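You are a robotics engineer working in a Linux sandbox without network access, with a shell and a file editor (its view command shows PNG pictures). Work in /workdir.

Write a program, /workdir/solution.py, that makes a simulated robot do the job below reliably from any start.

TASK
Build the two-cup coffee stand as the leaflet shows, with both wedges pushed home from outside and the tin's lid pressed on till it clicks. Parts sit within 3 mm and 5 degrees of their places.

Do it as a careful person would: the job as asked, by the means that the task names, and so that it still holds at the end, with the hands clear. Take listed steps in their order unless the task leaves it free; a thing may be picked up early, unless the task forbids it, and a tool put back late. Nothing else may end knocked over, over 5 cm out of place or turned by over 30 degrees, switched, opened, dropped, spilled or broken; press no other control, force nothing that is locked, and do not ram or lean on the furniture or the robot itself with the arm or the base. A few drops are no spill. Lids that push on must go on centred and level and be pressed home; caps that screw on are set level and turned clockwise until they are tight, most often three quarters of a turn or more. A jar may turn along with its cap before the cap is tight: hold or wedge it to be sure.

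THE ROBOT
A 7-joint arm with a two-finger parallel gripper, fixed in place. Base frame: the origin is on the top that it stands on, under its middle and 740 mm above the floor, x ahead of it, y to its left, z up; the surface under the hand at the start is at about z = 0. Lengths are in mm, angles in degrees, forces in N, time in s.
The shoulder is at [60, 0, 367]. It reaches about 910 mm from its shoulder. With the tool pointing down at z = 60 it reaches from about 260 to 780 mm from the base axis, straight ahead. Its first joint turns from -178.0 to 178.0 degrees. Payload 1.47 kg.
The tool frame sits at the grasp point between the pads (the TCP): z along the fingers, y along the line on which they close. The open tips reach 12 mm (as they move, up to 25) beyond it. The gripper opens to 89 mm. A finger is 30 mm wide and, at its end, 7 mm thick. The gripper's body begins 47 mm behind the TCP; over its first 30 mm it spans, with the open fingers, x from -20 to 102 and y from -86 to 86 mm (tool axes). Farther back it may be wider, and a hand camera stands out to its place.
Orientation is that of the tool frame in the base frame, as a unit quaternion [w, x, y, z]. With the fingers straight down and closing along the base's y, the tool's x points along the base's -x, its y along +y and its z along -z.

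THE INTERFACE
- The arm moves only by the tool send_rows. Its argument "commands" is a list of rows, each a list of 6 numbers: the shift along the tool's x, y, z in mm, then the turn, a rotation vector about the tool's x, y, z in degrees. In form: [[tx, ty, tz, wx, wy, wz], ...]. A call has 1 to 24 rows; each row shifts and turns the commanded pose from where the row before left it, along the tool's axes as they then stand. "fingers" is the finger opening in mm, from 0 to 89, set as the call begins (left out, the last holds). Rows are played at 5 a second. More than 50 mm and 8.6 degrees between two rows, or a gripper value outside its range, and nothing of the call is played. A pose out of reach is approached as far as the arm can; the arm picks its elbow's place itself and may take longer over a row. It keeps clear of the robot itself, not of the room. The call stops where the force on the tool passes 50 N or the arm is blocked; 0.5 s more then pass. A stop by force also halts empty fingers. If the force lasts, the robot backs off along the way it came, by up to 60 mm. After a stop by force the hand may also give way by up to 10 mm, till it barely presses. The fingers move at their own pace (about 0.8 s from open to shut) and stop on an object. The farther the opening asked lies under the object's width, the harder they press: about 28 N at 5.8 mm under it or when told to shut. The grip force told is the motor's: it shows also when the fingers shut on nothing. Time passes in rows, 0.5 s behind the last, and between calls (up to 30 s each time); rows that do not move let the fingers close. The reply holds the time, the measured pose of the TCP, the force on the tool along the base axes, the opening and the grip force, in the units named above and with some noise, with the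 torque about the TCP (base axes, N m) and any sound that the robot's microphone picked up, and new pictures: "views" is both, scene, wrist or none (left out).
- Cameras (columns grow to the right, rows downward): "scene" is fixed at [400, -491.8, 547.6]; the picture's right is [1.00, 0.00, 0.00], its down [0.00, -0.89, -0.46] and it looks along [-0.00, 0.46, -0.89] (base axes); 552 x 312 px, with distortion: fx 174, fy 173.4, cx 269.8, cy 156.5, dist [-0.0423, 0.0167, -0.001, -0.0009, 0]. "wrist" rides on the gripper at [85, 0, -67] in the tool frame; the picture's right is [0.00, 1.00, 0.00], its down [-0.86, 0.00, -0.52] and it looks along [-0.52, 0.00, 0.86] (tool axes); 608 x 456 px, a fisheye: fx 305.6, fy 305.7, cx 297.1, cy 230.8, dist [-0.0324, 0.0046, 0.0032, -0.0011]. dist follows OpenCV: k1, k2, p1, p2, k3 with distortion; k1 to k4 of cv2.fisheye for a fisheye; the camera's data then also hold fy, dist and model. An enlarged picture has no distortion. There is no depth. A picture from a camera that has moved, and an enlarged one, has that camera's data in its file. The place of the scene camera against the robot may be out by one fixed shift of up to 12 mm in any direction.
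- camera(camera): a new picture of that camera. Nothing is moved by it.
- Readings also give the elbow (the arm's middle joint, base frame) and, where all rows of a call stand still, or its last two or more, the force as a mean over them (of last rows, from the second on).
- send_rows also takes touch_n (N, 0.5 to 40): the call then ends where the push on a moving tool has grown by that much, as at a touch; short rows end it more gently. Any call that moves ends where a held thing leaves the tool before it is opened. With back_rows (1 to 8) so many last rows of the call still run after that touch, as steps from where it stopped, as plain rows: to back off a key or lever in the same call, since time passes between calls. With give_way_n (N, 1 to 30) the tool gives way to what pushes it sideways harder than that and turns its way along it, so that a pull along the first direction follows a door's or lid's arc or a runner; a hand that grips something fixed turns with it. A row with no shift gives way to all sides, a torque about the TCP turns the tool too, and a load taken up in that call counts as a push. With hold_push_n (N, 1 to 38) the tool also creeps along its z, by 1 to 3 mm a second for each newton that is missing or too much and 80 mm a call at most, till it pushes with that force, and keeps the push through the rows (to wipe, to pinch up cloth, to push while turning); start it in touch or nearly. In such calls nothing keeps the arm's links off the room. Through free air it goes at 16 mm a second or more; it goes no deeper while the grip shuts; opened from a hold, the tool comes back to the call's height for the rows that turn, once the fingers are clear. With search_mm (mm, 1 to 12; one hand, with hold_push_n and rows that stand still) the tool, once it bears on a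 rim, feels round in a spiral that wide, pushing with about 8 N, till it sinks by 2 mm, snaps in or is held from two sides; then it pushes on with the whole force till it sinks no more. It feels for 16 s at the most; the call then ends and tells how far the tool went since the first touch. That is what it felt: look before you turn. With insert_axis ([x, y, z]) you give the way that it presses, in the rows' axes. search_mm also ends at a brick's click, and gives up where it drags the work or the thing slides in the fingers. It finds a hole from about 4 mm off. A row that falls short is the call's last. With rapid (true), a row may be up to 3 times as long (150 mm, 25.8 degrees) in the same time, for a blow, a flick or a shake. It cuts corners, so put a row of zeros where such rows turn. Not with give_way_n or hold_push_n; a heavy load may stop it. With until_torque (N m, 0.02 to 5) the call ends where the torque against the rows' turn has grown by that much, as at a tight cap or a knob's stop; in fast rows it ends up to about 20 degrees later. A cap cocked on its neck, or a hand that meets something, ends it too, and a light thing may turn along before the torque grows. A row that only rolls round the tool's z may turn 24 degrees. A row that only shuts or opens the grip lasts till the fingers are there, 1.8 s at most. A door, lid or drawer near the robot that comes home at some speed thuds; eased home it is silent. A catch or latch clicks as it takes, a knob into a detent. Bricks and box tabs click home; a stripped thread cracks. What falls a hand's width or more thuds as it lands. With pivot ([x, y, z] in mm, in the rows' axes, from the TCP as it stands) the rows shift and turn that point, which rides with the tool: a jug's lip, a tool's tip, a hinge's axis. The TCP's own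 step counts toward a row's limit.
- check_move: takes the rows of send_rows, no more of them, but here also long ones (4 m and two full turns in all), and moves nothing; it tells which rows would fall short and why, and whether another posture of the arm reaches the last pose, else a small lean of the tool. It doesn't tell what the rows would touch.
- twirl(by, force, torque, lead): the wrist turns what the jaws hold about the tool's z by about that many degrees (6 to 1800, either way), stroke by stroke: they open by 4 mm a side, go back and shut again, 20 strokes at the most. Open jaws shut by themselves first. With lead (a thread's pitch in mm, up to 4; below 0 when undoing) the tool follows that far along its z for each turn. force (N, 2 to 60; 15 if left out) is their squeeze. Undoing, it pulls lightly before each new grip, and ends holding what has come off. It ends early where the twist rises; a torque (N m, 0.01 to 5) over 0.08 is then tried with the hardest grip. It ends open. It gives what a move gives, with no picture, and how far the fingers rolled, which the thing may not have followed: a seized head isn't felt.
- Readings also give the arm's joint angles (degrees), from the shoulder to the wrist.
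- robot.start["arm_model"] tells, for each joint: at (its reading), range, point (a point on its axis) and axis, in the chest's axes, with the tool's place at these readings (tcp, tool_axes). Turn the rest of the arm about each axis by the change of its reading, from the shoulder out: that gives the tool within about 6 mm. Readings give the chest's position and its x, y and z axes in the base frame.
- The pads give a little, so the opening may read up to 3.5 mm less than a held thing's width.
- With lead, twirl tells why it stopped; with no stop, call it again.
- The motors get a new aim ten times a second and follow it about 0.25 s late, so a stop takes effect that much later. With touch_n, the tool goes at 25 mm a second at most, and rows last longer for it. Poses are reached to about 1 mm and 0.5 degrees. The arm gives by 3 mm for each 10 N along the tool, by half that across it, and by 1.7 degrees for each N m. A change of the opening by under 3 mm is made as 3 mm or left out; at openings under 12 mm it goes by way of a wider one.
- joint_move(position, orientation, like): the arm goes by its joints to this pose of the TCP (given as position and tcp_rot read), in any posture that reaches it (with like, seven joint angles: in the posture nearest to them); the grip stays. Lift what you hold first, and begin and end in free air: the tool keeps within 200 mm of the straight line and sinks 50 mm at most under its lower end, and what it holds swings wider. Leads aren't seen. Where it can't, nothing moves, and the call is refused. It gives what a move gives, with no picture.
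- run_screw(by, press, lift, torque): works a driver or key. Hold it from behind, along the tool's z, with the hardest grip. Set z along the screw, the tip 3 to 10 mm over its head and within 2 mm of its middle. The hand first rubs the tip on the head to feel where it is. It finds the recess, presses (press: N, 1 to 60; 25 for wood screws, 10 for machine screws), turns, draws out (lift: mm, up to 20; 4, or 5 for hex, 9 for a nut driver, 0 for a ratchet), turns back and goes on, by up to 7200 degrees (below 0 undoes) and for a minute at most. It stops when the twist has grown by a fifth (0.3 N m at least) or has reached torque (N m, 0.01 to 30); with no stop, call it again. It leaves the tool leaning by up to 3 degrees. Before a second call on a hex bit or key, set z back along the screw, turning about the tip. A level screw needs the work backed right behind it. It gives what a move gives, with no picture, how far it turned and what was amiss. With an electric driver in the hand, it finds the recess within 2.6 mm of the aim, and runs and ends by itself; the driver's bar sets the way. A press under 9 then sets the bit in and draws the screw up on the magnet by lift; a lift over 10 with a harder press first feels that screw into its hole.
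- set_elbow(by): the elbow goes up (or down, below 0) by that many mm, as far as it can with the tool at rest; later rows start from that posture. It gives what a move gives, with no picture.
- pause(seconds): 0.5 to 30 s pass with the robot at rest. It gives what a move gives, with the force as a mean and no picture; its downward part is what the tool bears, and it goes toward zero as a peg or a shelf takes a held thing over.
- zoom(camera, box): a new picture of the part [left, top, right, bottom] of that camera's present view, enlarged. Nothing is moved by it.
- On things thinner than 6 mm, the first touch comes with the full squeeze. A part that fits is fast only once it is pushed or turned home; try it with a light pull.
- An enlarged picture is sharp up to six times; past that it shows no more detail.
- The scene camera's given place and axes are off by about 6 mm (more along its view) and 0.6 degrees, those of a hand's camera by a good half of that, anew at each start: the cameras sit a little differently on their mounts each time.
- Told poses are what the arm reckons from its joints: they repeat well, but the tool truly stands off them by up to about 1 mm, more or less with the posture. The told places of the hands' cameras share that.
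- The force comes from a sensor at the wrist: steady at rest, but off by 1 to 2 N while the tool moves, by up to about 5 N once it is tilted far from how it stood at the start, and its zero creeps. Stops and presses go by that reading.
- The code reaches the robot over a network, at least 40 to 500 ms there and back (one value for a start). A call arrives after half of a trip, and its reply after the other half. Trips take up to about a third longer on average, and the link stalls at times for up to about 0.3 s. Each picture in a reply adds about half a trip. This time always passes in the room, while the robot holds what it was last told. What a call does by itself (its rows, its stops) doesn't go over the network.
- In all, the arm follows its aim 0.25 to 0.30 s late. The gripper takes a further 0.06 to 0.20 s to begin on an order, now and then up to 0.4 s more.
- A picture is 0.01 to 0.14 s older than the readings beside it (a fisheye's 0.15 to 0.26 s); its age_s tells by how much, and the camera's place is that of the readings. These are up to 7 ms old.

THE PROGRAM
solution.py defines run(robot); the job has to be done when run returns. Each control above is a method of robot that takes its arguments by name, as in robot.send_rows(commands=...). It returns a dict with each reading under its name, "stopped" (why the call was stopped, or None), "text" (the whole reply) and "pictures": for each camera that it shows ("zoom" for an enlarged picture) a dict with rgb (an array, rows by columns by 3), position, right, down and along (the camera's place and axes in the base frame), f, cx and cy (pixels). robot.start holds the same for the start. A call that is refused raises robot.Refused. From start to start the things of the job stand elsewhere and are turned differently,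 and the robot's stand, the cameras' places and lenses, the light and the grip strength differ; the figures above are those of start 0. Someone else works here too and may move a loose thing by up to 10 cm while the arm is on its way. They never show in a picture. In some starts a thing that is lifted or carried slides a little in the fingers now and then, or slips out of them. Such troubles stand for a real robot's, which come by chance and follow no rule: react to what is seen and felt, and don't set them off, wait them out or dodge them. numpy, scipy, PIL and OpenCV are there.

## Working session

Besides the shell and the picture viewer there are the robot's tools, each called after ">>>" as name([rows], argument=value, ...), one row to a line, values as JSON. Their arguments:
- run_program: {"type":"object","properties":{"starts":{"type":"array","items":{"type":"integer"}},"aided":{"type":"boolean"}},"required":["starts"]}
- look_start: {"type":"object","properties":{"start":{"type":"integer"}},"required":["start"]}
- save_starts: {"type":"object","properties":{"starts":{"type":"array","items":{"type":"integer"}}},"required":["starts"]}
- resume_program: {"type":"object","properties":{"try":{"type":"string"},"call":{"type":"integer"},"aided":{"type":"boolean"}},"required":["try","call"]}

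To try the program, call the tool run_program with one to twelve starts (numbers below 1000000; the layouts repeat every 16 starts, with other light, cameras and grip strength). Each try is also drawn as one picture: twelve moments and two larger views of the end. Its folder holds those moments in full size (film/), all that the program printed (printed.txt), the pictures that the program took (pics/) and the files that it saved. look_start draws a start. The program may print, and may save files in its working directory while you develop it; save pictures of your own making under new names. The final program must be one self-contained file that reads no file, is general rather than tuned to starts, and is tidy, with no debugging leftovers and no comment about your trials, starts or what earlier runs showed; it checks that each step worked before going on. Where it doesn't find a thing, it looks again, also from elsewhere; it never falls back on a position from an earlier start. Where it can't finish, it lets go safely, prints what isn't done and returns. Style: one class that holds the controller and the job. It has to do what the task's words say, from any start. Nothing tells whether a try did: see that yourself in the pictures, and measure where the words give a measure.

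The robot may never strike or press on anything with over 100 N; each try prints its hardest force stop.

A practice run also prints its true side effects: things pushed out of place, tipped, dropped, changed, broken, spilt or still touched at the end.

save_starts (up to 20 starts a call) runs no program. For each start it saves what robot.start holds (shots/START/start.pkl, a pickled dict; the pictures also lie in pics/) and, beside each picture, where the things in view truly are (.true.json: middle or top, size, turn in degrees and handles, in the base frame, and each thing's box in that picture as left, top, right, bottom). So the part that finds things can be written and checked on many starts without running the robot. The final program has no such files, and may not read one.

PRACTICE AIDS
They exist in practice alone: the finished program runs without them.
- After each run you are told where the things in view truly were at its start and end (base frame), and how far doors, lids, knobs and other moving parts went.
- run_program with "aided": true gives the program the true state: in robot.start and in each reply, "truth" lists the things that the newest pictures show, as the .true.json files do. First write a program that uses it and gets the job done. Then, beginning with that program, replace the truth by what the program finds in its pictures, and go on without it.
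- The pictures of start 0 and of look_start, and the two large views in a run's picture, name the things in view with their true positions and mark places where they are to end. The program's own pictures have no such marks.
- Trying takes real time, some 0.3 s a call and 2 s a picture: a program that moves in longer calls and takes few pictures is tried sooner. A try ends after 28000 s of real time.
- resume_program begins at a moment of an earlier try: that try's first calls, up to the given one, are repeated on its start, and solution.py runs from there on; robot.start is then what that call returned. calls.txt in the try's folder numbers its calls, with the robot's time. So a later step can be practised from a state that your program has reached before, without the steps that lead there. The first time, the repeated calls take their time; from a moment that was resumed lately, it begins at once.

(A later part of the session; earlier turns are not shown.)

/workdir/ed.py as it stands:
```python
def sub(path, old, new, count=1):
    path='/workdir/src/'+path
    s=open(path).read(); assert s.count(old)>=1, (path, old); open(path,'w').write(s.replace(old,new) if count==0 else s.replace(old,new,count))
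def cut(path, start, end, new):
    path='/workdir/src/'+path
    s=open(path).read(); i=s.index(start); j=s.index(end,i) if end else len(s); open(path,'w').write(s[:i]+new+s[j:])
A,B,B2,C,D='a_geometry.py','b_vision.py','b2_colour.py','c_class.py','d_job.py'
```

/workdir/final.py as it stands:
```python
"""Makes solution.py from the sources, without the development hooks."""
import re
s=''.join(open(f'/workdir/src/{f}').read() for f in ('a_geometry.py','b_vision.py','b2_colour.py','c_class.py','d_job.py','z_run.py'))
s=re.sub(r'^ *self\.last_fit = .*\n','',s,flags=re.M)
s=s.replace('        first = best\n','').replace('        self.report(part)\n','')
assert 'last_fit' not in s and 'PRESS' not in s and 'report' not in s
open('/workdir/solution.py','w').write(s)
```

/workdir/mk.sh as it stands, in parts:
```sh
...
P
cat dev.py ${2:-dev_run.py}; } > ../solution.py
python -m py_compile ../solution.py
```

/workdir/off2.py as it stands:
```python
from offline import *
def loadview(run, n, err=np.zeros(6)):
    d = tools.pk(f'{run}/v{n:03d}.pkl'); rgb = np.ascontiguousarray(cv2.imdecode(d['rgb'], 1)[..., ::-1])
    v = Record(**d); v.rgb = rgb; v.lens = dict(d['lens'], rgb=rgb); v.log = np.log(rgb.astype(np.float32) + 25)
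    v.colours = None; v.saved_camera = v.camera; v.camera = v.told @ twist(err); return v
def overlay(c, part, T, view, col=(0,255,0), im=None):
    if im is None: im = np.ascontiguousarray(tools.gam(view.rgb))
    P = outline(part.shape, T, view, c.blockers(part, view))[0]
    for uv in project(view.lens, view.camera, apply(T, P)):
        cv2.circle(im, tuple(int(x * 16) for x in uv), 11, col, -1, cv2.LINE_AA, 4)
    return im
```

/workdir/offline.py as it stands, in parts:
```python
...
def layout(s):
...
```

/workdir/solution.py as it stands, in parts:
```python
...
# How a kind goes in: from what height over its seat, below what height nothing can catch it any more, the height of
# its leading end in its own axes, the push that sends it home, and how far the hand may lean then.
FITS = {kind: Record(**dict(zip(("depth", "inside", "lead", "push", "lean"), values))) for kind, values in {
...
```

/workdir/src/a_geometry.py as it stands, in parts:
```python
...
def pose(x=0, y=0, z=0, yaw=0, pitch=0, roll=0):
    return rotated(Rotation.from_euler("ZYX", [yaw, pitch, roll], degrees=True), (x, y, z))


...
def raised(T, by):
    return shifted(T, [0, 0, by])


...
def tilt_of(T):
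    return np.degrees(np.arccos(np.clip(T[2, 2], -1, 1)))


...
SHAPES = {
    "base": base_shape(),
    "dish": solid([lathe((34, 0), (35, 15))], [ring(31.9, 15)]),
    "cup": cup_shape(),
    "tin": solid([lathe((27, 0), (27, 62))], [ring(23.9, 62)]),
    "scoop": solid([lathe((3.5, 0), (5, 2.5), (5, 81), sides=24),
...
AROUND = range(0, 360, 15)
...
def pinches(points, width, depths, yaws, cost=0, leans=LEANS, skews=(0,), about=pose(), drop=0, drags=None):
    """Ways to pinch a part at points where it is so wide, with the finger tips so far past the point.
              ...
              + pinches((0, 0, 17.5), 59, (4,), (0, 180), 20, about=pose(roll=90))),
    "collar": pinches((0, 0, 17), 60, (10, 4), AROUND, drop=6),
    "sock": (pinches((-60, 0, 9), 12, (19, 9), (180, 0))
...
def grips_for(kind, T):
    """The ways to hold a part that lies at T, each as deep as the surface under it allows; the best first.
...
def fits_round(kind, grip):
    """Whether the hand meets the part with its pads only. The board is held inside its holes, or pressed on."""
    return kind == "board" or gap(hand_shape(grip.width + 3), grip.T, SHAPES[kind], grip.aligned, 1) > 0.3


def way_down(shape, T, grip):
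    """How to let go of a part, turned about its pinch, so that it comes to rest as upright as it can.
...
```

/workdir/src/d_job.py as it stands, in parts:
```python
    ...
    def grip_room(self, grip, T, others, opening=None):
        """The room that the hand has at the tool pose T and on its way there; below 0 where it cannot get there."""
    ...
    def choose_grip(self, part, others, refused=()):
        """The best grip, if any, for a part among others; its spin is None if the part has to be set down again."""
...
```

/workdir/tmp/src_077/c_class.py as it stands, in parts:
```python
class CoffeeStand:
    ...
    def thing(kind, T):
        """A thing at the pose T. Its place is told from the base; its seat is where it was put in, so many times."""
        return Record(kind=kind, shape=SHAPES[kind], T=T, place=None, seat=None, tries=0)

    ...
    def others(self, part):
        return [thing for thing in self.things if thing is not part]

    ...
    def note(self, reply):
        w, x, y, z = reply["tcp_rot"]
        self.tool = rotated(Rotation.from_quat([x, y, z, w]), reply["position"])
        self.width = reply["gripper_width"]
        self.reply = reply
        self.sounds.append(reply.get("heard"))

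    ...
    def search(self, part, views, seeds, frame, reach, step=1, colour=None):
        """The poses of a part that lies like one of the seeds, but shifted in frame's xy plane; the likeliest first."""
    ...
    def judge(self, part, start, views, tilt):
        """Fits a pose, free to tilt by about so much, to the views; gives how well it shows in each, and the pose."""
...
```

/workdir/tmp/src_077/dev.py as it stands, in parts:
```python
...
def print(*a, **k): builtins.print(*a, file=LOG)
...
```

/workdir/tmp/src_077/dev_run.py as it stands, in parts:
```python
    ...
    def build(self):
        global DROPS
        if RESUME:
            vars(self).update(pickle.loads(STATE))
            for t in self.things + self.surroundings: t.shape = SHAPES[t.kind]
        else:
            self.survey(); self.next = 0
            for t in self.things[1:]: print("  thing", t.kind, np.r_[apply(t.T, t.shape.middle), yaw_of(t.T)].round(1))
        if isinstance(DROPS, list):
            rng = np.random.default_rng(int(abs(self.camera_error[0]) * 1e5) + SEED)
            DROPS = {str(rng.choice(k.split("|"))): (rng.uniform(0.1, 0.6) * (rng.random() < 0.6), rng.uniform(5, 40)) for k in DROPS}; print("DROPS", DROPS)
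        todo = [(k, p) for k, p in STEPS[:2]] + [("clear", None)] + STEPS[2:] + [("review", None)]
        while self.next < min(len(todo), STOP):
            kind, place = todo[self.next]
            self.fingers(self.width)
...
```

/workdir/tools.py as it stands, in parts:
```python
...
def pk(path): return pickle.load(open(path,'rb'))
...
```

```bash
cd /workdir; python - <<'E'
from ed import *
sub('dev_run.py','''t.shape = SHAPES[t.kind]
''','''t.shape = SHAPES[t.kind]
            self.note(self.robot.start); self.aim = self.aim if norm(self.aim - self.tool) < 3 and norm((self.aim - self.tool)[:3, :3]) < 0.05 else self.tool
''')
E
source tmp/sec.sh; f() { awk '/TOUCH/{n++; if (n>2) next} !/TOUCH/{n=0} {print}'; }; sec 82 94 17 22 190 | f; sec 82 94 18 42 190 | f; echo; sec 83 94 17 70 170 | f | grep -v "^ v[0-9]* collar ok"; sec 83 94 18 70 170 | f | grep -v "^ v[0-9]* collar ok"; sed -n 455,524p src/a_geometry.py
```

```text
== 17 sock: call 784 t 1060.1 cpu 1
FIND AGAIN collar [ 298.1 -170.8 191.2 149.8 -0.24 0.13] near [ 298.15 -170.8 201.7 ]
 #785 t1061.2 {} p[297.0, -259.6, 309.4] F[0.1, 0.4, -0.4] w66.5/0.1 
 #786 t1062.4 joint {} p[331.4, -168.8, 439.6] F[0.3, 0.4, -0.7] w66.5/0.1 
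 #788 t1064.8 joint {} p[306.1, -203.0, 439.6] F[0.2, 0.7, -0.2] w66.5/0.0 
 make_out v[143, 144] collar at [ 298. -171. 202.] 2 -> 0.37 [ 296.9 -169.6 191.2 149.3 -0.4 0.3] TRUE[-2. -4.4 8.3] y t42/0 cpu 1
 #790 t1068.4 joint {} p[330.3, -168.5, 439.8] F[0.1, 0.3, 0.1] w66.5/0.0 
 #792 t1070.8 joint {} p[305.5, -202.4, 439.3] F[0.2, 0.5, 0.0] w66.5/0.0 
 make_out v[145, 146] collar at [ 298. -170. 202.] 2 -> 0.37 [ 296.9 -170. 191.5 -0.1 0.2 -0. ] TRUE[-2. -4. 8.] y t42/0 cpu 1
 #794 t1073.6 {'fingers': 89.0} p[305.6, -202.4, 439.3] F[0.2, 0.6, 0.0] w88.3/0.1 
 #795 t1075.1 joint {} p[317.7, -185.3, 312.5] F[0.2, 0.4, -0.1] w88.3/0.2 
 #796 t1076.1 {} p[317.7, -185.8, 286.3] F[0.2, 0.8, -0.3] w88.3/0.1 
 #798 t1077.9 {} p[318.1, -186.0, 312.6] F[0.0, 0.7, -0.1] w88.3/0.0 
 #799 t1079.4 joint {} p[326.3, -164.2, 452.0] F[-0.4, 0.1, -0.3] w88.3/0.2 
 #801 t1081.7 joint {} p[301.9, -198.3, 451.4] F[0.4, 0.3, -0.2] w88.3/0.1 
 make_out v[148, 149] collar at [ 294. -166. 214.] 49 -> 0.58 [ 289.6 -179.2 203.6 -147.7 -38.4 17.6] TRUE[ 1.9 -0.8 -1.4] y t42/42 cpu 20
 #803 t1103.6 joint {} p[361.1, -256.5, 451.9] F[0.3, 0.6, 0.1] w88.3/0.0 
 #805 t1106.0 joint {} p[332.2, -285.8, 452.4] F[0.1, 0.4, -0.1] w88.3/0.1 
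 make_out v[150, 151] collar at [ 329. -254. 214.] 49 -> 0.98 [ 315.9 -259.2 222.9 -179.8 -0.6 179.6] TRUE[0.2 0.1 0.6] y t180/179 cpu 5
FOUND [ 315.94 -259.21 222.87 -179.78 -0.56 179.62]
 v152 collar ok 0.99 at [ 316. -259.4 223.5 -179.8 -0.1 179.3] d [-0.1 -0.2 -0.6 -0.3 -0.5 0. ] TRUE[0. 0.3 0. ] y t180/179
 SEATED collar [-60.2 68.3 33. 173.4 47. 1. ] nominal [ 18.46 -89.02 32.16] []
== 18 sock: call 937 t 1330.6 cpu 89
FIND AGAIN collar [ 298.47 -260.51 190.42 119.84 -0.64 0.44] near [ 298.6 -260.58 200.92]
 #938 t1333.4 joint {} p[331.5, -265.0, 439.0] F[0.4, 0.4, 0.0] w3.2/0.1 
 #940 t1335.8 joint {} p[300.0, -293.0, 438.4] F[0.7, 0.0, 0.5] w3.2/0.0 
 make_out v[180, 181] collar at [ 299. -261. 201.] 2 -> 0.37 [ 304.8 -259.7 223.5 -60.2 0.6 179.1] TRUE[11.4 0.7 0. ] y t180/179 cpu 1
 #942 t1339.3 joint {} p[330.1, -265.2, 439.4] F[0.4, 0.3, 0.2] w3.2/0.0 
 #944 t1341.6 joint {} p[298.6, -292.9, 439.8] F[0.4, 0.2, 0.0] w3.2/0.0 
 make_out v[182, 183] collar at [ 298. -260. 202.] 2 -> 0.37 [ 305.8 -261. 224.8 -179.6 -0.6 179.7] TRUE[10.3 2. -1.3] y t180/179 cpu 1
 #946 t1344.8 {'fingers': 89.0} p[298.4, -293.0, 439.5] F[0.6, 0.3, 0.2] w88.8/0.0 
 #947 t1346.3 joint {} p[300.7, -264.2, 313.7] F[0.2, 0.1, 0.1] w88.8/0.1 
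 #948 t1347.3 {} p[301.1, -263.6, 287.2] F[0.3, 0.0, 0.4] w88.8/0.0 
 #950 t1349.2 {} p[300.7, -263.9, 313.9] F[0.2, 0.4, -0.2] w88.8/0.1 
 #951 t1350.7 joint {} p[326.7, -165.4, 452.6] F[0.4, 0.2, 0.3] w88.8/0.1 
 #953 t1353.1 joint {} p[301.5, -199.5, 451.7] F[0.5, 0.3, 0.1] w88.8/0.0 
 make_out v[185, 186] collar at [ 294. -168. 214.] 49 -> 0.90 [ 291.4 -180.1 203.6 167.7 -14.6 39.1] TRUE[ 0.1 0.1 -1.5] y t42/41 cpu 29
FOUND [ 291.44 -180.13 203.61 167.73 -14.63 39.09]
 v187 collar ok 0.99 at [ 291.3 -180.1 203.7 167.6 -14.7 39.1] d [ 0.2 0. 0. -0.1 -0.1 -0. ] TRUE[ 0.3 0.1 -1.6] y t42/41
 SEATED collar [ 72.9 -34.1 13.1 43.1 2.6 50.7] nominal [-6.33 80.29 12.37] []
 grip collar #416 lean 0 yaw 55 spin None room 1.2
 #956 t1387.1 {'fingers': 76.0} p[301.6, -199.4, 451.6] F[0.4, 0.3, 0.3] w75.9/0.0 
 #957 t1388.9 joint {} p[314.1, -183.7, 312.6] F[0.2, 0.1, 0.2] w75.9/0.0 
 v188 collar ok 0.98 at [ 290.4 -180.5 203.7 167.8 -14.7 39.1] d [ 0.7 0.4 -0.5 0.1 0.1 0.2] TRUE[ 1.1 0.5 -1.6] y t42/41
 #960 t1392.7 {'touch_n': 4} p[293.1, -169.0, 253.4] F[0.1, 0.2, 0.4] w75.9/0.0 
 #961 t1394.5 {'touch_n': 4} p[294.7, -169.9, 228.7] F[0.4, 0.1, 0.4] w75.9/0.1 
 v189 collar ok 0.96 at [ 290.3 -180.7 203.7 167.8 -14.7 39.1] d [ 0.1 0.1 -0.1 -0. -0. -0. ] TRUE[ 1.3 0.6 -1.6] y t42/41
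 #963 t1396.1 {'fingers': 0.0} p[295.5, -170.2, 229.0] F[0.2, 0.4, 0.3] w59.1/27.8 
 #964 t1397.8 {'touch_n': 20} p[295.6, -169.8, 250.6] F[0.0, 0.2, -0.5] w59.1/27.7 
 #965 t1399.2 {} p[315.7, -185.3, 310.3] F[0.0, 0.3, -0.4] w59.1/27.7 
 spot [ 159.02 -402.87 7.13 173.64 -3.73 16.39] 0.7
 #966 t1400.9 {} p[327.6, -194.0, 328.1] F[0.3, 0.5, -0.2] w59.1/27.3 
 #967 t1402.9 joint {} p[130.3, -428.3, 327.7] F[1.0, -0.6, -0.1] w59.1/27.9 
 #968 t1404.9 {} p[130.8, -426.8, 110.8] F[1.0, -0.9, 0.2] w59.1/27.4 
 v190 held collar 0.97 0.97 at [ 132.6 -427.8 82.9 173.5 -3.8 16.6] d [-0. 0.1 -0.1 0. -0.1 -0.1] TRUE[1.4 0.9 0. ] y t17/17
 #970 t1408.3 {'touch_n': 4} p[149.6, -409.4, 57.9] F[0.6, -1.0, -0.1] w59.1/27.5 
 #971 t1409.9 {'touch_n': 4} p[157.4, -401.9, 40.5] F[0.8, -1.0, 0.2] w59.1/27.6 
 #972 t1411.7 {'touch_n': 3} p[157.0, -402.7, 35.1] F[0.9, -0.9, -0.2] w59.1/27.4 TOUCH6 
 #973 t1413.5 {'fingers': 62.2} p[157.6, -401.5, 35.0] F[1.0, -0.9, 0.5] w62.3/0.1 
 #974 t1414.7 {'fingers': 67.0} p[157.6, -401.5, 35.0] F[0.8, -1.2, 0.5] w67.2/0.1 
 #975 t1416.1 {} p[149.2, -409.7, 58.3] F[0.7, -0.8, 0.4] w67.6/0.1 
 #976 t1417.3 {'fingers': 76.0} p[149.3, -409.7, 58.2] F[0.6, -0.8, 0.5] w76.4/0.1 
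 #977 t1418.5 {} p[132.5, -426.8, 107.1] F[0.7, -1.1, 0.5] w76.4/0.0 
FIND AGAIN collar [ 158.96 -403.75 7.13 173.64 -3.73 16.39] near [ 159.94 -400.88 17.18]

== 17 sock: call 784 t 1104.3 cpu 2
FIND AGAIN collar [ 298.1 -170.8 191.2 149.8 -0.24 0.13] near [ 298.15 -170.8 201.7 ]
 #785 t1105.4 {} p[297.3, -259.8, 311.1] F[0.3, 0.5, 0.0] w66.7/0.0 
 #786 t1106.8 joint {} p[330.6, -168.7, 439.5] F[0.3, 0.5, 0.0] w66.5/0.0 
 #788 t1109.2 joint {} p[305.6, -202.2, 439.7] F[0.0, 0.5, 0.0] w66.7/0.1 
 make_out v[143, 144] collar at [ 298. -171. 202.] 2 -> 0.36 [ 297.4 -174.3 224. -30.2 -0. -179.9] TRUE[-2.4 0.3 -3.5] y t42/180 cpu 1
 #790 t1112.9 joint {} p[330.8, -168.1, 439.5] F[0.3, 0.6, 0.2] w66.5/0.0 
 #792 t1115.3 joint {} p[305.5, -202.2, 439.2] F[0.1, 0.4, 0.2] w66.5/0.1 
 make_out v[145, 146] collar at [ 298. -170. 202.] 2 -> 0.38 [ 296.1 -169.2 191.9 -0.1 0.1 0.1] TRUE[-1.1 -4.8 7.6] y t42/0 cpu 1
 #794 t1118.0 {'fingers': 89.0} p[305.5, -202.1, 439.2] F[0.1, 0.8, 0.1] w88.3/0.1 
 #795 t1119.6 joint {} p[317.6, -185.5, 312.2] F[0.4, 0.7, 0.1] w88.8/0.1 
 #796 t1120.6 {} p[318.1, -185.5, 286.7] F[0.1, 0.6, 0.0] w88.3/0.1 
 #798 t1122.4 {} p[318.2, -185.8, 311.7] F[0.2, 0.4, -0.2] w88.3/0.0 
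 #799 t1123.9 joint {} p[326.4, -166.1, 451.9] F[0.4, 0.5, 0.2] w88.3/0.2 
 #801 t1126.2 joint {} p[301.3, -199.6, 451.6] F[0.2, 0.7, 0.2] w88.3/0.1 
 make_out v[148, 149] collar at [ 294. -168. 214.] 49 -> 0.91 [ 291.3 -179.6 202.6 -95.3 -38.7 -16.2] TRUE[ 0.2 -0.4 -0.5] y t42/41 cpu 29
FOUND [ 291.26 -179.6 202.58 -95.34 -38.71 -16.16]
 SEATED collar [ 1.2 12.2 12.5 28. -39.7 103.8] nominal [-6.27 -9.55 11.7 ] []
 grip collar #585 lean 0 yaw -128 spin None room 4.9
 #804 t1159.5 {'fingers': 76.0} p[301.4, -199.6, 451.6] F[0.6, 0.4, 0.1] w75.7/0.0 
 #805 t1162.7 joint {} p[323.6, -188.4, 317.6] F[0.4, 0.4, 0.1] w75.7/0.1 
 #808 t1166.7 {'touch_n': 4} p[293.7, -165.6, 258.6] F[0.6, 0.3, -0.2] w75.7/0.1 
 #809 t1168.5 {'touch_n': 4} p[295.4, -168.0, 233.2] F[0.5, 0.4, 0.0] w75.7/0.0 
 #811 t1170.6 {'fingers': 0.0} p[295.5, -167.9, 233.4] F[0.4, 0.3, 0.2] w58.9/27.7 
 #812 t1172.3 {'touch_n': 20} p[295.8, -167.5, 255.6] F[0.2, 0.3, -0.9] w58.9/28.0 
 #813 t1173.7 {} p[326.8, -189.1, 315.2] F[0.2, 0.6, -0.6] w58.9/27.7 
 spot [ 157.8 -402.24 7.38 -129.14 -17.33 -1.63] 0.5
 #814 t1175.2 {} p[326.8, -189.0, 332.7] F[0.2, 0.5, -0.7] w58.9/28.0 
 #815 t1177.1 joint {} p[115.8, -404.5, 333.0] F[0.2, -0.6, -0.4] w58.9/27.8 
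 #816 t1179.1 {} p[116.2, -404.3, 116.2] F[0.5, -0.6, -0.4] w58.9/28.5 
 v153 held collar 1.00 1.00 at [ 120.6 -407. 84.4 -129.2 -17.4 -1.6] d [-0.3 -0.3 -0.1 -0. -0. 0. ] TRUE[-0.8 -0.3 -1.4] y t18/17
 #818 t1182.5 {'touch_n': 4} p[142.7, -400.6, 61.3] F[0.3, -0.4, -0.4] w58.9/27.8 
 #819 t1184.2 {'touch_n': 4} p[154.1, -399.2, 44.1] F[0.4, -0.3, -0.5] w58.9/27.3 
 #820 t1186.2 {'touch_n': 3} p[153.5, -399.7, 36.6] F[0.1, -0.4, 0.4] w58.4/26.6 
 #821 t1187.9 {'fingers': 61.5} p[153.5, -399.8, 36.6] F[0.4, -0.6, 0.2] w61.6/0.0 
 #822 t1189.3 {'fingers': 67.0} p[153.5, -399.8, 36.5] F[0.4, -0.6, 0.1] w66.5/0.0 
 #823 t1190.7 {} p[142.1, -400.6, 59.0] F[0.2, -0.4, -0.2] w66.5/0.1 
 #824 t1191.9 {'fingers': 76.0} p[142.1, -400.6, 58.9] F[0.3, -0.6, 0.0] w75.7/0.1 
 #825 t1193.1 {} p[118.5, -403.8, 108.5] F[0.4, -0.6, 0.0] w75.7/0.0 
FIND AGAIN collar [ 157.67 -402.44 7.38 -129.14 -17.33 -1.63] near [ 159.87 -400.2 17.4 ]
 #826 t1194.3 {'fingers': 89.0} p[118.5, -403.8, 108.4] F[0.6, -0.7, -0.1] w88.3/0.1 
 #827 t1196.1 {} p[118.6, -403.2, 297.1] F[0.4, -0.9, 0.0] w88.3/0.1 
 #828 t1199.5 joint {} p[155.1, -383.9, 297.3] F[-0.1, 0.4, -0.1] w88.3/0.1 
 #829 t1200.5 {} p[155.2, -383.7, 287.8] F[0.0, 0.7, -0.3] w88.3/0.0 
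 #831 t1202.4 {} p[155.4, -383.9, 294.4] F[0.0, 0.5, -0.1] w88.3/0.1 
 #832 t1204.0 joint {} p[190.5, -416.7, 293.6] F[0.5, 0.6, 0.0] w88.3/0.0 
 #833 t1205.0 {} p[190.8, -417.3, 285.4] F[0.6, 0.3, 0.0] w88.3/0.1 
 #835 t1206.1 {} p[190.4, -416.6, 291.2] F[0.6, 0.5, -0.1] w88.3/0.2 
 #836 t1208.3 joint {} p[149.4, -427.5, 291.3] F[0.5, 0.3, 0.1] w88.3/0.1 
 #837 t1209.3 {} p[149.6, -427.6, 286.1] F[0.4, 0.5, -0.3] w88.3/0.0 
 make_out v[155, 156] collar at [ 164. -398. 11.] 49 -> 0.97 [ 160.1 -400.1 -0.4 -0.2 0.3 0.5] TRUE[-0.1 0.2 0.9] y t0/1 cpu 4
FOUND [ 160.07 -400.08 -0.37 -0.22 0.29 0.49]
 grip collar #208 lean 0 yaw 120 spin 60 room 21.3
 #839 t1215.4 {'fingers': 76.0} p[149.6, -427.5, 286.1] F[0.7, 0.2, -0.2] w75.7/0.0 
 #840 t1216.4 {} p[149.6, -426.9, 291.5] F[0.5, 0.6, 0.2] w75.7/0.0 
 #841 t1218.2 joint {} p[160.4, -400.3, 291.8] F[0.3, -0.1, 0.2] w75.7/0.0 
 #842 t1220.0 {} p[160.3, -400.7, 113.0] F[0.2, 0.3, 0.0] w75.7/0.1 
 #845 t1223.6 {'touch_n': 4} p[160.1, -401.2, 53.5] F[0.4, 0.0, 0.1] w75.7/0.0 
 #846 t1225.2 {'touch_n': 4} p[160.4, -401.5, 38.0] F[0.9, 0.2, 0.9] w75.7/0.1 TOUCH1 
 #847 t1226.2 {'fingers': 76.0} p[160.3, -401.5, 38.0] F[0.8, 0.2, 0.9] w75.7/0.1 
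 #848 t1227.2 {} p[160.1, -400.7, 52.7] F[0.4, 0.3, -0.2] w75.7/0.0 
 #849 t1228.4 {} p[160.1, -399.9, 113.3] F[0.5, 0.5, 0.1] w75.7/0.0 
FIND AGAIN collar [ 159.9 -400.56 -0.37 -0.17 0.29 0.49] near [ 159.95 -400.65 10.13]
 #850 t1230.2 {} p[160.4, -399.9, 291.1] F[0.4, 0.2, -0.3] w75.7/0.2 
 #851 t1231.4 joint {} p[186.8, -420.5, 291.3] F[0.2, 0.2, -0.2] w75.7/0.1 
 #852 t1232.4 {} p[186.6, -420.2, 285.6] F[0.4, 0.1, 0.0] w75.7/0.0 
== 18 sock: call 932 t 1345.9 cpu 55
FIND AGAIN collar [ 298.47 -260.51 190.42 119.84 -0.64 0.44] near [ 298.6 -260.58 200.92]
 #933 t1346.9 {} p[282.1, -212.2, 312.3] F[0.5, 0.1, 0.2] w28.1/0.0 
 #934 t1348.4 joint {} p[331.4, -265.5, 439.2] F[0.5, 0.2, 0.3] w28.1/0.0 
 #936 t1350.8 joint {} p[300.1, -293.0, 438.8] F[0.4, 0.2, 0.2] w28.1/0.0 
 make_out v[174, 175] collar at [ 299. -261. 201.] 2 -> 0.97 [ 299. -261.1 223.1 -60.2 0.4 179.6] TRUE[-0.9 0.1 0.4] y t180/179 cpu 1
FOUND [ 299.01 -261.14 223.08 -60.15 0.37 179.61]
 SEATED collar [ -1. -0.1 33.3 0. 179.4 0.4] nominal [ 0.91 -0.77 32.37] []
 grip collar #576 lean 22 yaw 150 spin None room 1.8
 #939 t1368.7 {'fingers': 76.0} p[300.0, -293.0, 438.7] F[0.3, 0.1, 0.1] w75.2/0.0 
 #940 t1370.5 joint {} p[322.0, -275.2, 315.5] F[1.0, 0.3, 0.1] w75.2/0.1 
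 #941 t1371.5 {} p[321.4, -275.2, 308.8] F[0.8, 0.1, 0.4] w75.2/0.0 
 #944 t1375.0 {'touch_n': 4} p[303.5, -264.7, 253.2] F[1.0, 0.1, 0.1] w75.2/0.1 
 #945 t1376.8 {'touch_n': 4} p[295.7, -259.0, 230.0] F[1.2, 0.5, 0.0] w75.2/0.0 
 #947 t1379.0 {'fingers': 0.0} p[295.6, -259.1, 230.0] F[1.0, 0.4, 0.5] w60.0/26.9 
 #948 t1380.7 {'touch_n': 20} p[295.8, -259.7, 252.0] F[0.9, 0.3, -0.6] w60.0/27.6 
 #949 t1382.1 {} p[315.6, -270.8, 307.8] F[1.1, 0.2, -0.3] w60.0/27.2 
 spot [ 150.94 -425.21 31.82 -51.13 -59.08 -100.44] 0.5
 #950 t1383.5 {} p[314.9, -270.7, 315.6] F[0.6, 0.3, -0.6] w60.0/27.6 
 #951 t1387.5 joint {} p[79.3, -466.3, 315.5] F[1.4, -2.4, -0.3] w60.0/27.6 
 #952 t1389.7 {} p[80.2, -466.0, 66.0] F[1.6, -2.7, -0.3] w60.0/27.5 
 v179 held collar 0.83 0.91 at [ 86.5 -462.7 69.6 -51.5 -59.1 -100.3] d [-1.1 0.9 -0.2 -0.1 0.1 -0.1] TRUE[-0.6 0.5 -0.7] y t95/95
 #954 t1394.0 {'touch_n': 4} p[125.7, -439.3, 40.4] F[1.5, -2.6, -0.3] w60.0/27.7 
 #955 t1395.7 {'touch_n': 4} p[144.9, -428.9, 34.0] F[1.5, -2.5, -0.2] w60.0/28.1 
 #956 t1397.4 {'touch_n': 3} p[144.8, -428.8, 29.3] F[1.2, -2.5, 1.0] w60.0/27.9 TOUCH6 
 #957 t1399.4 {'fingers': 63.1} p[144.8, -428.8, 29.3] F[1.1, -2.4, 0.1] w62.8/0.0 
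 #958 t1400.4 {'fingers': 67.0} p[144.8, -428.8, 29.2] F[1.3, -2.8, 0.4] w66.7/0.1 
 #959 t1401.8 {} p[125.2, -440.0, 40.8] F[1.6, -2.8, 0.4] w66.7/0.1 
 #960 t1403.0 {'fingers': 76.0} p[125.2, -440.0, 40.7] F[1.7, -2.5, 0.3] w75.9/0.0 
 #961 t1404.2 {} p[82.7, -464.8, 65.9] F[1.3, -2.4, 0.3] w75.9/0.1 
FIND AGAIN collar [ 151.08 -425.45 31.82 -51.13 -59.08 -100.44] near [ 160.14 -420.24 30.85]
 #962 t1405.6 {'fingers': 89.0} p[82.7, -464.7, 65.9] F[1.2, -2.5, 0.3] w88.8/0.1 
 #963 t1407.6 {} p[83.0, -464.1, 293.9] F[1.3, -2.4, 0.0] w88.8/0.0 
 #964 t1411.2 joint {} p[154.5, -397.3, 294.5] F[-0.2, 0.4, 0.2] w88.8/0.0 
 #965 t1412.2 {} p[154.2, -397.7, 288.7] F[-0.3, 0.5, 0.1] w88.8/0.1 
 #967 t1414.1 {} p[154.3, -397.6, 293.8] F[0.0, 0.4, 0.2] w88.8/0.0 
 #968 t1415.6 joint {} p[143.3, -466.4, 293.8] F[0.3, 0.1, 0.4] w88.8/0.1 
 #969 t1416.6 {} p[142.7, -465.8, 285.4] F[0.1, 0.2, 0.4] w88.8/0.0 
 #971 t1417.8 {} p[143.5, -466.7, 291.5] F[-0.1, 0.1, 0.3] w88.8/0.0 
 #972 t1420.0 joint {} p[101.4, -471.6, 290.8] F[0.3, 0.3, 0.0] w88.8/0.1 
 #973 t1421.0 {} p[101.4, -470.9, 285.6] F[0.1, 0.3, 0.3] w88.8/0.1 
 make_out v[181, 182] collar at [ 119. -444. 11.] 49 -> 0.97 [ 116.3 -447. -0.2 -0.2 0.1 0.4] TRUE[-0.3 0.1 0.7] y t0/0 cpu 3
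FOUND [ 116.26 -446.98 -0.16 -0.19 0.1 0.37]
 grip collar #182 lean 0 yaw 105 spin 60 room 25.0
 #975 t1426.2 {'fingers': 76.0} p[101.4, -471.0, 285.6] F[0.2, 0.3, 0.3] w75.9/0.1 
 #976 t1427.2 {} p[101.3, -471.5, 291.2] F[0.0, 0.2, 0.2] w75.9/0.0 
 #977 t1428.8 joint {} p[116.5, -447.2, 291.5] F[0.1, 0.5, 0.4] w75.9/0.1 
 #978 t1430.7 {} p[116.6, -447.2, 113.3] F[0.1, 0.3, 0.4] w75.9/0.0 
 #981 t1434.2 {'touch_n': 4} p[117.2, -447.5, 53.1] F[0.0, 0.2, 0.5] w75.9/0.1 
 #982 t1436.0 {'touch_n': 4} p[117.8, -447.9, 28.9] F[0.3, 0.3, 0.4] w75.9/0.1 
 #984 t1437.6 {'fingers': 0.0} p[117.4, -447.8, 29.2] F[0.1, 0.2, 0.4] w59.1/28.0 
 #985 t1439.4 {'touch_n': 20} p[117.2, -447.7, 53.5] F[0.1, 0.3, -0.3] w59.1/27.6 
 #986 t1440.8 {} p[116.7, -447.1, 114.3] F[0.0, 0.4, -0.1] w59.1/28.0 
 #987 t1443.0 {} p[117.3, -447.3, 316.0] F[-0.2, 0.3, -0.1] w59.1/27.5 
 #988 t1445.0 joint {} p[297.7, -261.3, 315.5] F[0.1, 0.1, -0.1] w59.1/27.6 
 #989 t1446.8 {} p[298.6, -261.6, 277.9] F[-0.1, 0.2, -0.3] w59.1/28.2 
 v185 held collar 0.98 0.98 at [ 298.2 -261.4 249.1 59.9 0. 0.1] d [ 0.2 -0.8 -0.1 0. -0. 0.1] TRUE[-1.2 0.4 -0.6] y t0/0
 #991 t1449.1 {'touch_n': 4} p[298.4, -260.8, 246.0] F[0.0, 0.0, -0.2] w59.1/27.9 
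 v186 board ok 0.98 at [ 314.4 -215.5 188.6 -0.2 -0.5 0.2] d [ 0.6 -0.7 -0. -0. -0. -0. ] TRUE[-1.3 0.6 -0.6] y0 t0/0
 #993 t1450.4 {'touch_n': 6} p[299.0, -260.4, 239.9] F[-0.1, 0.4, 0.0] w59.1/27.6 
 #994 t1451.4 {'touch_n': 6} p[299.3, -260.8, 237.6] F[0.0, 0.1, 0.1] w59.1/27.6 
 #995 t1452.4 {'touch_n': 6} p[299.6, -261.2, 234.8] F[-0.2, 0.1, -0.1] w59.1/27.8 
 #996 t1453.4 {'touch_n': 6} p[300.2, -260.4, 232.8] F[-0.1, 0.2, -0.1] w59.1/27.9 
 #997 t1455.5 {'touch_n': 4} p[298.5, -260.8, 223.3] F[-1.1, 0.1, 1.0] w59.1/27.3 TOUCH8 
 #998 t1457.5 {'fingers': 62.2} p[299.4, -261.0, 223.2] F[0.0, 0.0, 0.6] w62.1/0.0 
    """The ways to hold a part that lies at T, each as deep as the surface under it allows; the best first.

    Those that are not final serve only to fetch it to a better spot, or to set it upright.
    """
    grips, floor = [], max(0, lowest(SHAPES[kind], T))
    for number, pinch in enumerate(PINCHES[kind]):
        frame = T @ pinch.frame
        slant = abs(frame[2, 1])
        if slant > 0.7:
            continue
        down = unit(frame[2, 1] * frame[:3, 1] - [0, 0, 1])
        frame[:3, :3] = np.c_[np.cross(frame[:3, 1], down), frame[:3, 1], down]
        opening = min(89, pinch.width + (16 if slant < 0.2 else 9))
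        height = (frame[2, 3] - floor - 1.5 - max(0, slant - 0.02) * (opening / 2 + 7)) / -down[2]
        sine, cosine = abs(np.sin(np.radians(pinch.lean))), np.cos(np.radians(pinch.lean))
        depth = min(pinch.depth, height / (sine + cosine))
        if slant > 0.1 and depth < min(3, pinch.depth):
            continue
        aside = np.sign(pinch.lean) * max(0, 15 - (height - depth * cosine) / (sine + 1e-9))
        tool = inv(T) @ frame @ pose(pitch=-pinch.lean) @ pose(-aside, 0, depth - tip_reach(pinch.width - 2))
        final = 180 - tilt_of(tool) < FITS[kind].lean and np.allclose(pinch.aligned, pose()) and not pinch.drags
        grips.append(Record(T=tool, aligned=pinch.aligned, width=pinch.width, opening=opening, lean=pinch.lean,
                            number=number, drop=pinch.drop, final=final, drags=pinch.drags,
                            cost=pinch.cost + 30 * (not final) + 40 * slant))
    return sorted(grips, key=lambda grip: grip.cost)


def top_grips(shape, T):
    """The ways to set the shut finger tips on a fallen part that cannot be pinched where it lies, to drag it."""
    hand, over = hand_shape(2), pose(*apply(T, shape.centre)[:2], highest(shape, T) + 12)
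    for yaw, lean in product(AROUND, (0, -20, 20, -40)) if tilt_of(T) > 10 else ():
        tool = over @ pointing_down(yaw, lean) @ pose(-12 * np.sign(lean), 0, -tip_reach(2))
        for _ in range(3):
            tool = raised(tool, 2 - gap(hand, tool, shape, T, 25))
        yield Record(T=inv(T) @ tool, aligned=pose(), width=2, opening=3.5, lean=lean, number=(yaw, lean), drop=0,
                     final=False, drags="on top", cost=500)


def fits_round(kind, grip):
    """Whether the hand meets the part with its pads only. The board is held inside its holes, or pressed on."""
    return kind == "board" or gap(hand_shape(grip.width + 3), grip.T, SHAPES[kind], grip.aligned, 1) > 0.3


def way_down(shape, T, grip):
    """How to let go of a part, turned about its pinch, so that it comes to rest as upright as it can.

    Gives that pose, its cost, and the pose at rest.
    """
    standing = grounded(shape, pose(yaw=yaw_of(T)))
    if tilt_of(T) < 10:
        return standing, 0, standing
    poses = [grounded(shape, T @ grip.T @ pose(pitch=turn) @ inv(grip.T)) for turn in range(0, 360, 5)]
    poses = [at if tilt_of(at) > 15 else grounded(shape, pose(yaw=yaw_of(at))) for at in poses]
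    heights, count = [apply(at, shape.centre)[2] for at in poses], len(poses)

    def settled(i):
        lower = min(i % count, (i - 1) % count, (i + 1) % count, key=heights.__getitem__)
        return lower if lower == i else settled(lower)

    options = []
    for i, at in enumerate(poses):
        hand, lean = hand_shape(grip.width), 180 - tilt_of(at @ grip.T)
        drop = max(0, 1.5 - lowest(hand, at @ grip.T), 10 - apply(at @ grip.T, hand.pieces[-3])[:, 2].min())
        tilt = max(tilt_of(poses[settled(i + slack)]) for slack in (-2, 0, 2))
        if lean < 66:
            options.append((tilt + drop + abs(wrap(5 * (i - settled(i)))) / 4 + lean / 10, i, drop))
    cost, i, drop = min(options)
    return raised(poses[i], drop), cost, poses[settled(i)]
```

```bash
cd /workdir; cat tmp/flip_test.py | head -30; grep -n -A14 "^def loadview" off2.py offline.py | head -40; grep -n "grip collar" runs/082_start94/log.txt | head -3
```

```text
import sys,re; sys.path.insert(0,'/workdir')
from off2 import *
c = layout(0)
H={'dish':15,'cup':58,'tin':62,'collar':21,'lid':28}
for f in sorted(glob.glob('runs/0[3-7]*/log.txt')):
    run=os.path.dirname(f); seen=set()
    for l in open(f):
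        m=re.match(r' make_out v\[(\d+), (\d+)\] (\w+) at .*-> ([\d.]+) \[(.*?)\](?: TRUE\[(.*?)\] y\S* t(\d+)/(\d+))?',l)
        if not m or m[3] not in sys.argv[1:] or float(m[4])<0.5 or not os.path.exists(f'{run}/v{int(m[1]):03d}.pkl'): continue
        kind=m[3]; key=(kind,m[7],m[8], tuple(np.round(np.array(m[5].split(),float)[:2]/15)))
        if key in seen: continue
        seen.add(key)
        try: d=tools.pk(f'{run}/f{int(m[1]):03d}{kind}.pkl')
        except Exception: continue
        views=[loadview(run,int(m[i])) for i in (1,2)]
        for v in views: v.camera=v.saved_camera
        c.things=[c.thing(a,T) for a,T,p in views[0].things]; c.held=None; part=c.things[d['index']]
        T=d['T']; a=c.judge(part,T,views,1); b=c.judge(part,T@pose(z=H[kind],roll=180),views,1)
        print(run[5:],m[1],kind,'true tilt',m[7],'was t%3.0f'%tilt_of(T), '| as found %.2f t%3.0f axis %3.0f | flipped %.2f t%3.0f axis %3.0f | handle moved %.0f'%(a[0],tilt_of(a[1]),tilt_of(inv(T)@a[1]),b[0],tilt_of(b[1]),tilt_of(inv(T)@b[1]),np.degrees(np.arccos(min(1,T[:3,0]@a[1][:3,0])))))
off2.py:2:def loadview(run, n, err=np.zeros(6)):
off2.py-3-    d = tools.pk(f'{run}/v{n:03d}.pkl'); rgb = np.ascontiguousarray(cv2.imdecode(d['rgb'], 1)[..., ::-1])
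off2.py-4-    v = Record(**d); v.rgb = rgb; v.lens = dict(d['lens'], rgb=rgb); v.log = np.log(rgb.astype(np.float32) + 25)
off2.py-5-    v.colours = None; v.saved_camera = v.camera; v.camera = v.told @ twist(err); return v
off2.py-6-def overlay(c, part, T, view, col=(0,255,0), im=None):
off2.py-7-    if im is None: im = np.ascontiguousarray(tools.gam(view.rgb))
off2.py-8-    P = outline(part.shape, T, view, c.blockers(part, view))[0]
off2.py-9-    for uv in project(view.lens, view.camera, apply(T, P)):
off2.py-10-        cv2.circle(im, tuple(int(x * 16) for x in uv), 11, col, -1, cv2.LINE_AA, 4)
off2.py-11-    return im
24: grip collar #(75, 0) lean 0 yaw 75 spin None room 12.5
49: grip collar #(75, 0) lean 0 yaw 75 spin None room 12.4
74: grip collar #(75, 0) lean 0 yaw 75 spin None room 12.6
```

```bash
cd /workdir; cat > tmp/col_test.py <<'E'
import sys,re,time; sys.path.insert(0,'/workdir')
from off2 import *
c = layout(14)
run='runs/082_start94'
d=tools.pk(f'{run}/f148collar.pkl')
views=[loadview(run,n) for n in (148,149)]
for v in views: v.camera=v.saved_camera
c.things=[c.thing(a,T) for a,T,p in views[0].things]; c.base=c.things[0]; c.held=None; part=c.things[d['index']]
for t,(a,T,p) in zip(c.things,views[0].things): t.place=p
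T=d['T']
for i in range(3):
    s,T=c.judge(part,T,views,4); print(round(s,2),T[:3,3].round(1),tilt_of(T))
part=[t for t in c.things if t.kind=='collar' and t is not part][0]
for x,y,z in [(316,-259.4,223.5),(316,-259.4,222.5),(310,-250,223.5),(285,-280,223.5),(300,-235,223.5),(280,-300,223.5),(312,-232,223)]:
    part.T=pose(x,y,z,20,180); t=time.time()
    g=c.choose_grip(part,c.others(part))
    print((x,y,z), g and (g.number,g.width,g.lean,g.drags,round(c.grip_room(g,part.T@g.T,c.others(part)),1), round(way_down(part.shape,part.T,g)[1]), round(tilt_of(way_down(part.shape,part.T,g)[2]))), round(time.time()-t))
E
python tmp/col_test.py; sed -n 380,400p src/a_geometry.py
```

```text
0.62 [ 289.6 -179.2  203.6] 41.58542765674924
0.63 [ 289.6 -179.2  203.6] 41.59415132224208
0.63 [ 289.6 -179.2  203.6] 41.604339937811446
(316, -259.4, 223.5) (238, 60, 22, None, np.float64(1.7), 28, 0) 10
(316, -259.4, 222.5) (368, 60, 22, None, np.float64(1.0), 28, 0) 10
(310, -250, 223.5) (344, 60, 30, None, np.float64(2.0), 25, 0) 13
(285, -280, 223.5) (396, 60, 30, None, np.float64(2.4), 24, 0) 16
(300, -235, 223.5) (264, 60, 22, None, np.float64(1.6), 28, 0) 12
(280, -300, 223.5) (396, 60, 30, None, np.float64(2.5), 24, 0) 14
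(312, -232, 223) ((90, 0), 2, 0, 'on top', np.float64(16.2), 180, 180) 6
# ---------------------------------------------------------------- grips

AROUND = range(0, 360, 15)
SKEWS = (0, 20, -20)
LEANS = (0, -12, 12, -22, 22, -30, 30, -38, 38, -46, 46, -54, -62)


def pinches(points, width, depths, yaws, cost=0, leans=LEANS, skews=(0,), about=pose(), drop=0, drags=None):
    """Ways to pinch a part at points where it is so wide, with the finger tips so far past the point.

    The yaws turn round the z axis of about. A skew pinch closes aslant, and turns the part by so much. Where the
    fingers reach below a flange, the part has to drop the last bit into its seat.
    """
    ways = product(np.reshape(points, (-1, 3)), enumerate(yaws), enumerate(depths), leans, skews)
    return [Record(frame=pose(*point) @ about @ pose(yaw=yaw + skew), width=width, depth=depth, lean=lean, drop=drop,
                   aligned=pose(*point, skew) @ inv(pose(*point)), drags=drags,
                   cost=cost + abs(lean) / 3 + 8 * shallow + 4 * rank * (len(yaws) == 2) + 2 * abs(skew))
            for point, (rank, yaw), (shallow, depth), lean, skew in ways]


def board_pinches():
```

```bash
cd /workdir; python - <<'E'
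from ed import *
sub(A,'''    "collar": pinches((0, 0, 17), 60, (10, 4), AROUND, drop=6),''','''    "collar": pinches((0, 0, 17), 60, (10, 4), AROUND, drop=6) + pinches((0, 0, 6), 51, (4,), AROUND, 40),''')
E
cat > tmp/col_test.py <<'E'
import sys,re,time; sys.path.insert(0,'/workdir')
from off2 import *
c = layout(14)
run='runs/082_start94'
d=tools.pk(f'{run}/f148collar.pkl')
views=[loadview(run,n) for n in (148,149)]
for v in views: v.camera=v.saved_camera
c.things=[c.thing(a,T) for a,T,p in views[0].things]; c.base=c.things[0]; c.held=None; part=c.things[d['index']]
for t,(a,T,p) in zip(c.things,views[0].things): t.place=p
T=d['T']
for S in c.search(part,views,[raised(T,z) for z in (-2,0,2)],pose(),4)[:4]:
    s,T=c.judge(part,S,views,4); print(round(s,2),T[:3,3].round(1),tilt_of(T))
part=[t for t in c.things if t.kind=='collar' and t is not part][0]
for x,y,z in [(316,-259.4,223.5),(316,-259.4,222.5),(312,-232,223),(316,-245,223)]:
    part.T=pose(x,y,z,0,180); t=time.time()
    g=c.choose_grip(part,c.others(part))
    print((x,y,z), g and (g.number,g.width,g.lean,g.drags,round(c.grip_room(g,part.T@g.T,c.others(part)),1), round(way_down(part.shape,part.T,g)[1]), round(tilt_of(way_down(part.shape,part.T,g)[2]))), round(time.time()-t))
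print([(g.number,g.lean) for g in grips_for('collar',pose()) if g.width==51 and fits_round('collar',g)])
print(sorted({g.lean for g in grips_for('collar',pose(0,0,21,0,180)) if g.width==51 and fits_round('collar',g)}))
E
head -5 offline.py; python tmp/col_test.py
```

```text
import sys,time,glob,json,pickle,os
src=''.join(open(f'/workdir/src/{f}').read() for f in ('a_geometry.py','b_vision.py','b2_colour.py','c_class.py','d_job.py'))
open('/workdir/tmp/core.py','w').write(src); sys.path.insert(0,'/workdir/tmp')
from core import *
import tools
0.63 [ 289.6 -179.2  203.6] 41.58824468050127
0.63 [ 289.6 -179.2  203.6] 41.5788334824114
0.63 [ 289.6 -179.2  203.5] 41.60928161081723
0.54 [ 291.4 -179.6  202.9] 41.17116333217607
(316, -259.4, 223.5) (550, 60, 22, None, np.float64(1.8), 28, 0) 10
(316, -259.4, 222.5) (550, 60, 22, None, np.float64(1.0), 28, 0) 9
(312, -232, 223) (806, 51, 0, None, np.float64(1.3), 180, 180) 6
(316, -245, 223) (264, 60, 22, None, np.float64(1.3), 26, 0) 10
[]
[0]
```

```bash
cd /workdir; python - <<'E'
from ed import *
sub(A,"# its leading end in its own axes, the push that sends it home, and how far the hand may lean then.","# its leading end in its own axes, the push, if any, that sends it home, and how far the hand may lean then.")
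E
python final.py; awk 'length>120' solution.py; wc -l solution.py; cp solution.py tmp/solution_084.py; cp -r src tmp/src_084
```

```text
1960 solution.py
```

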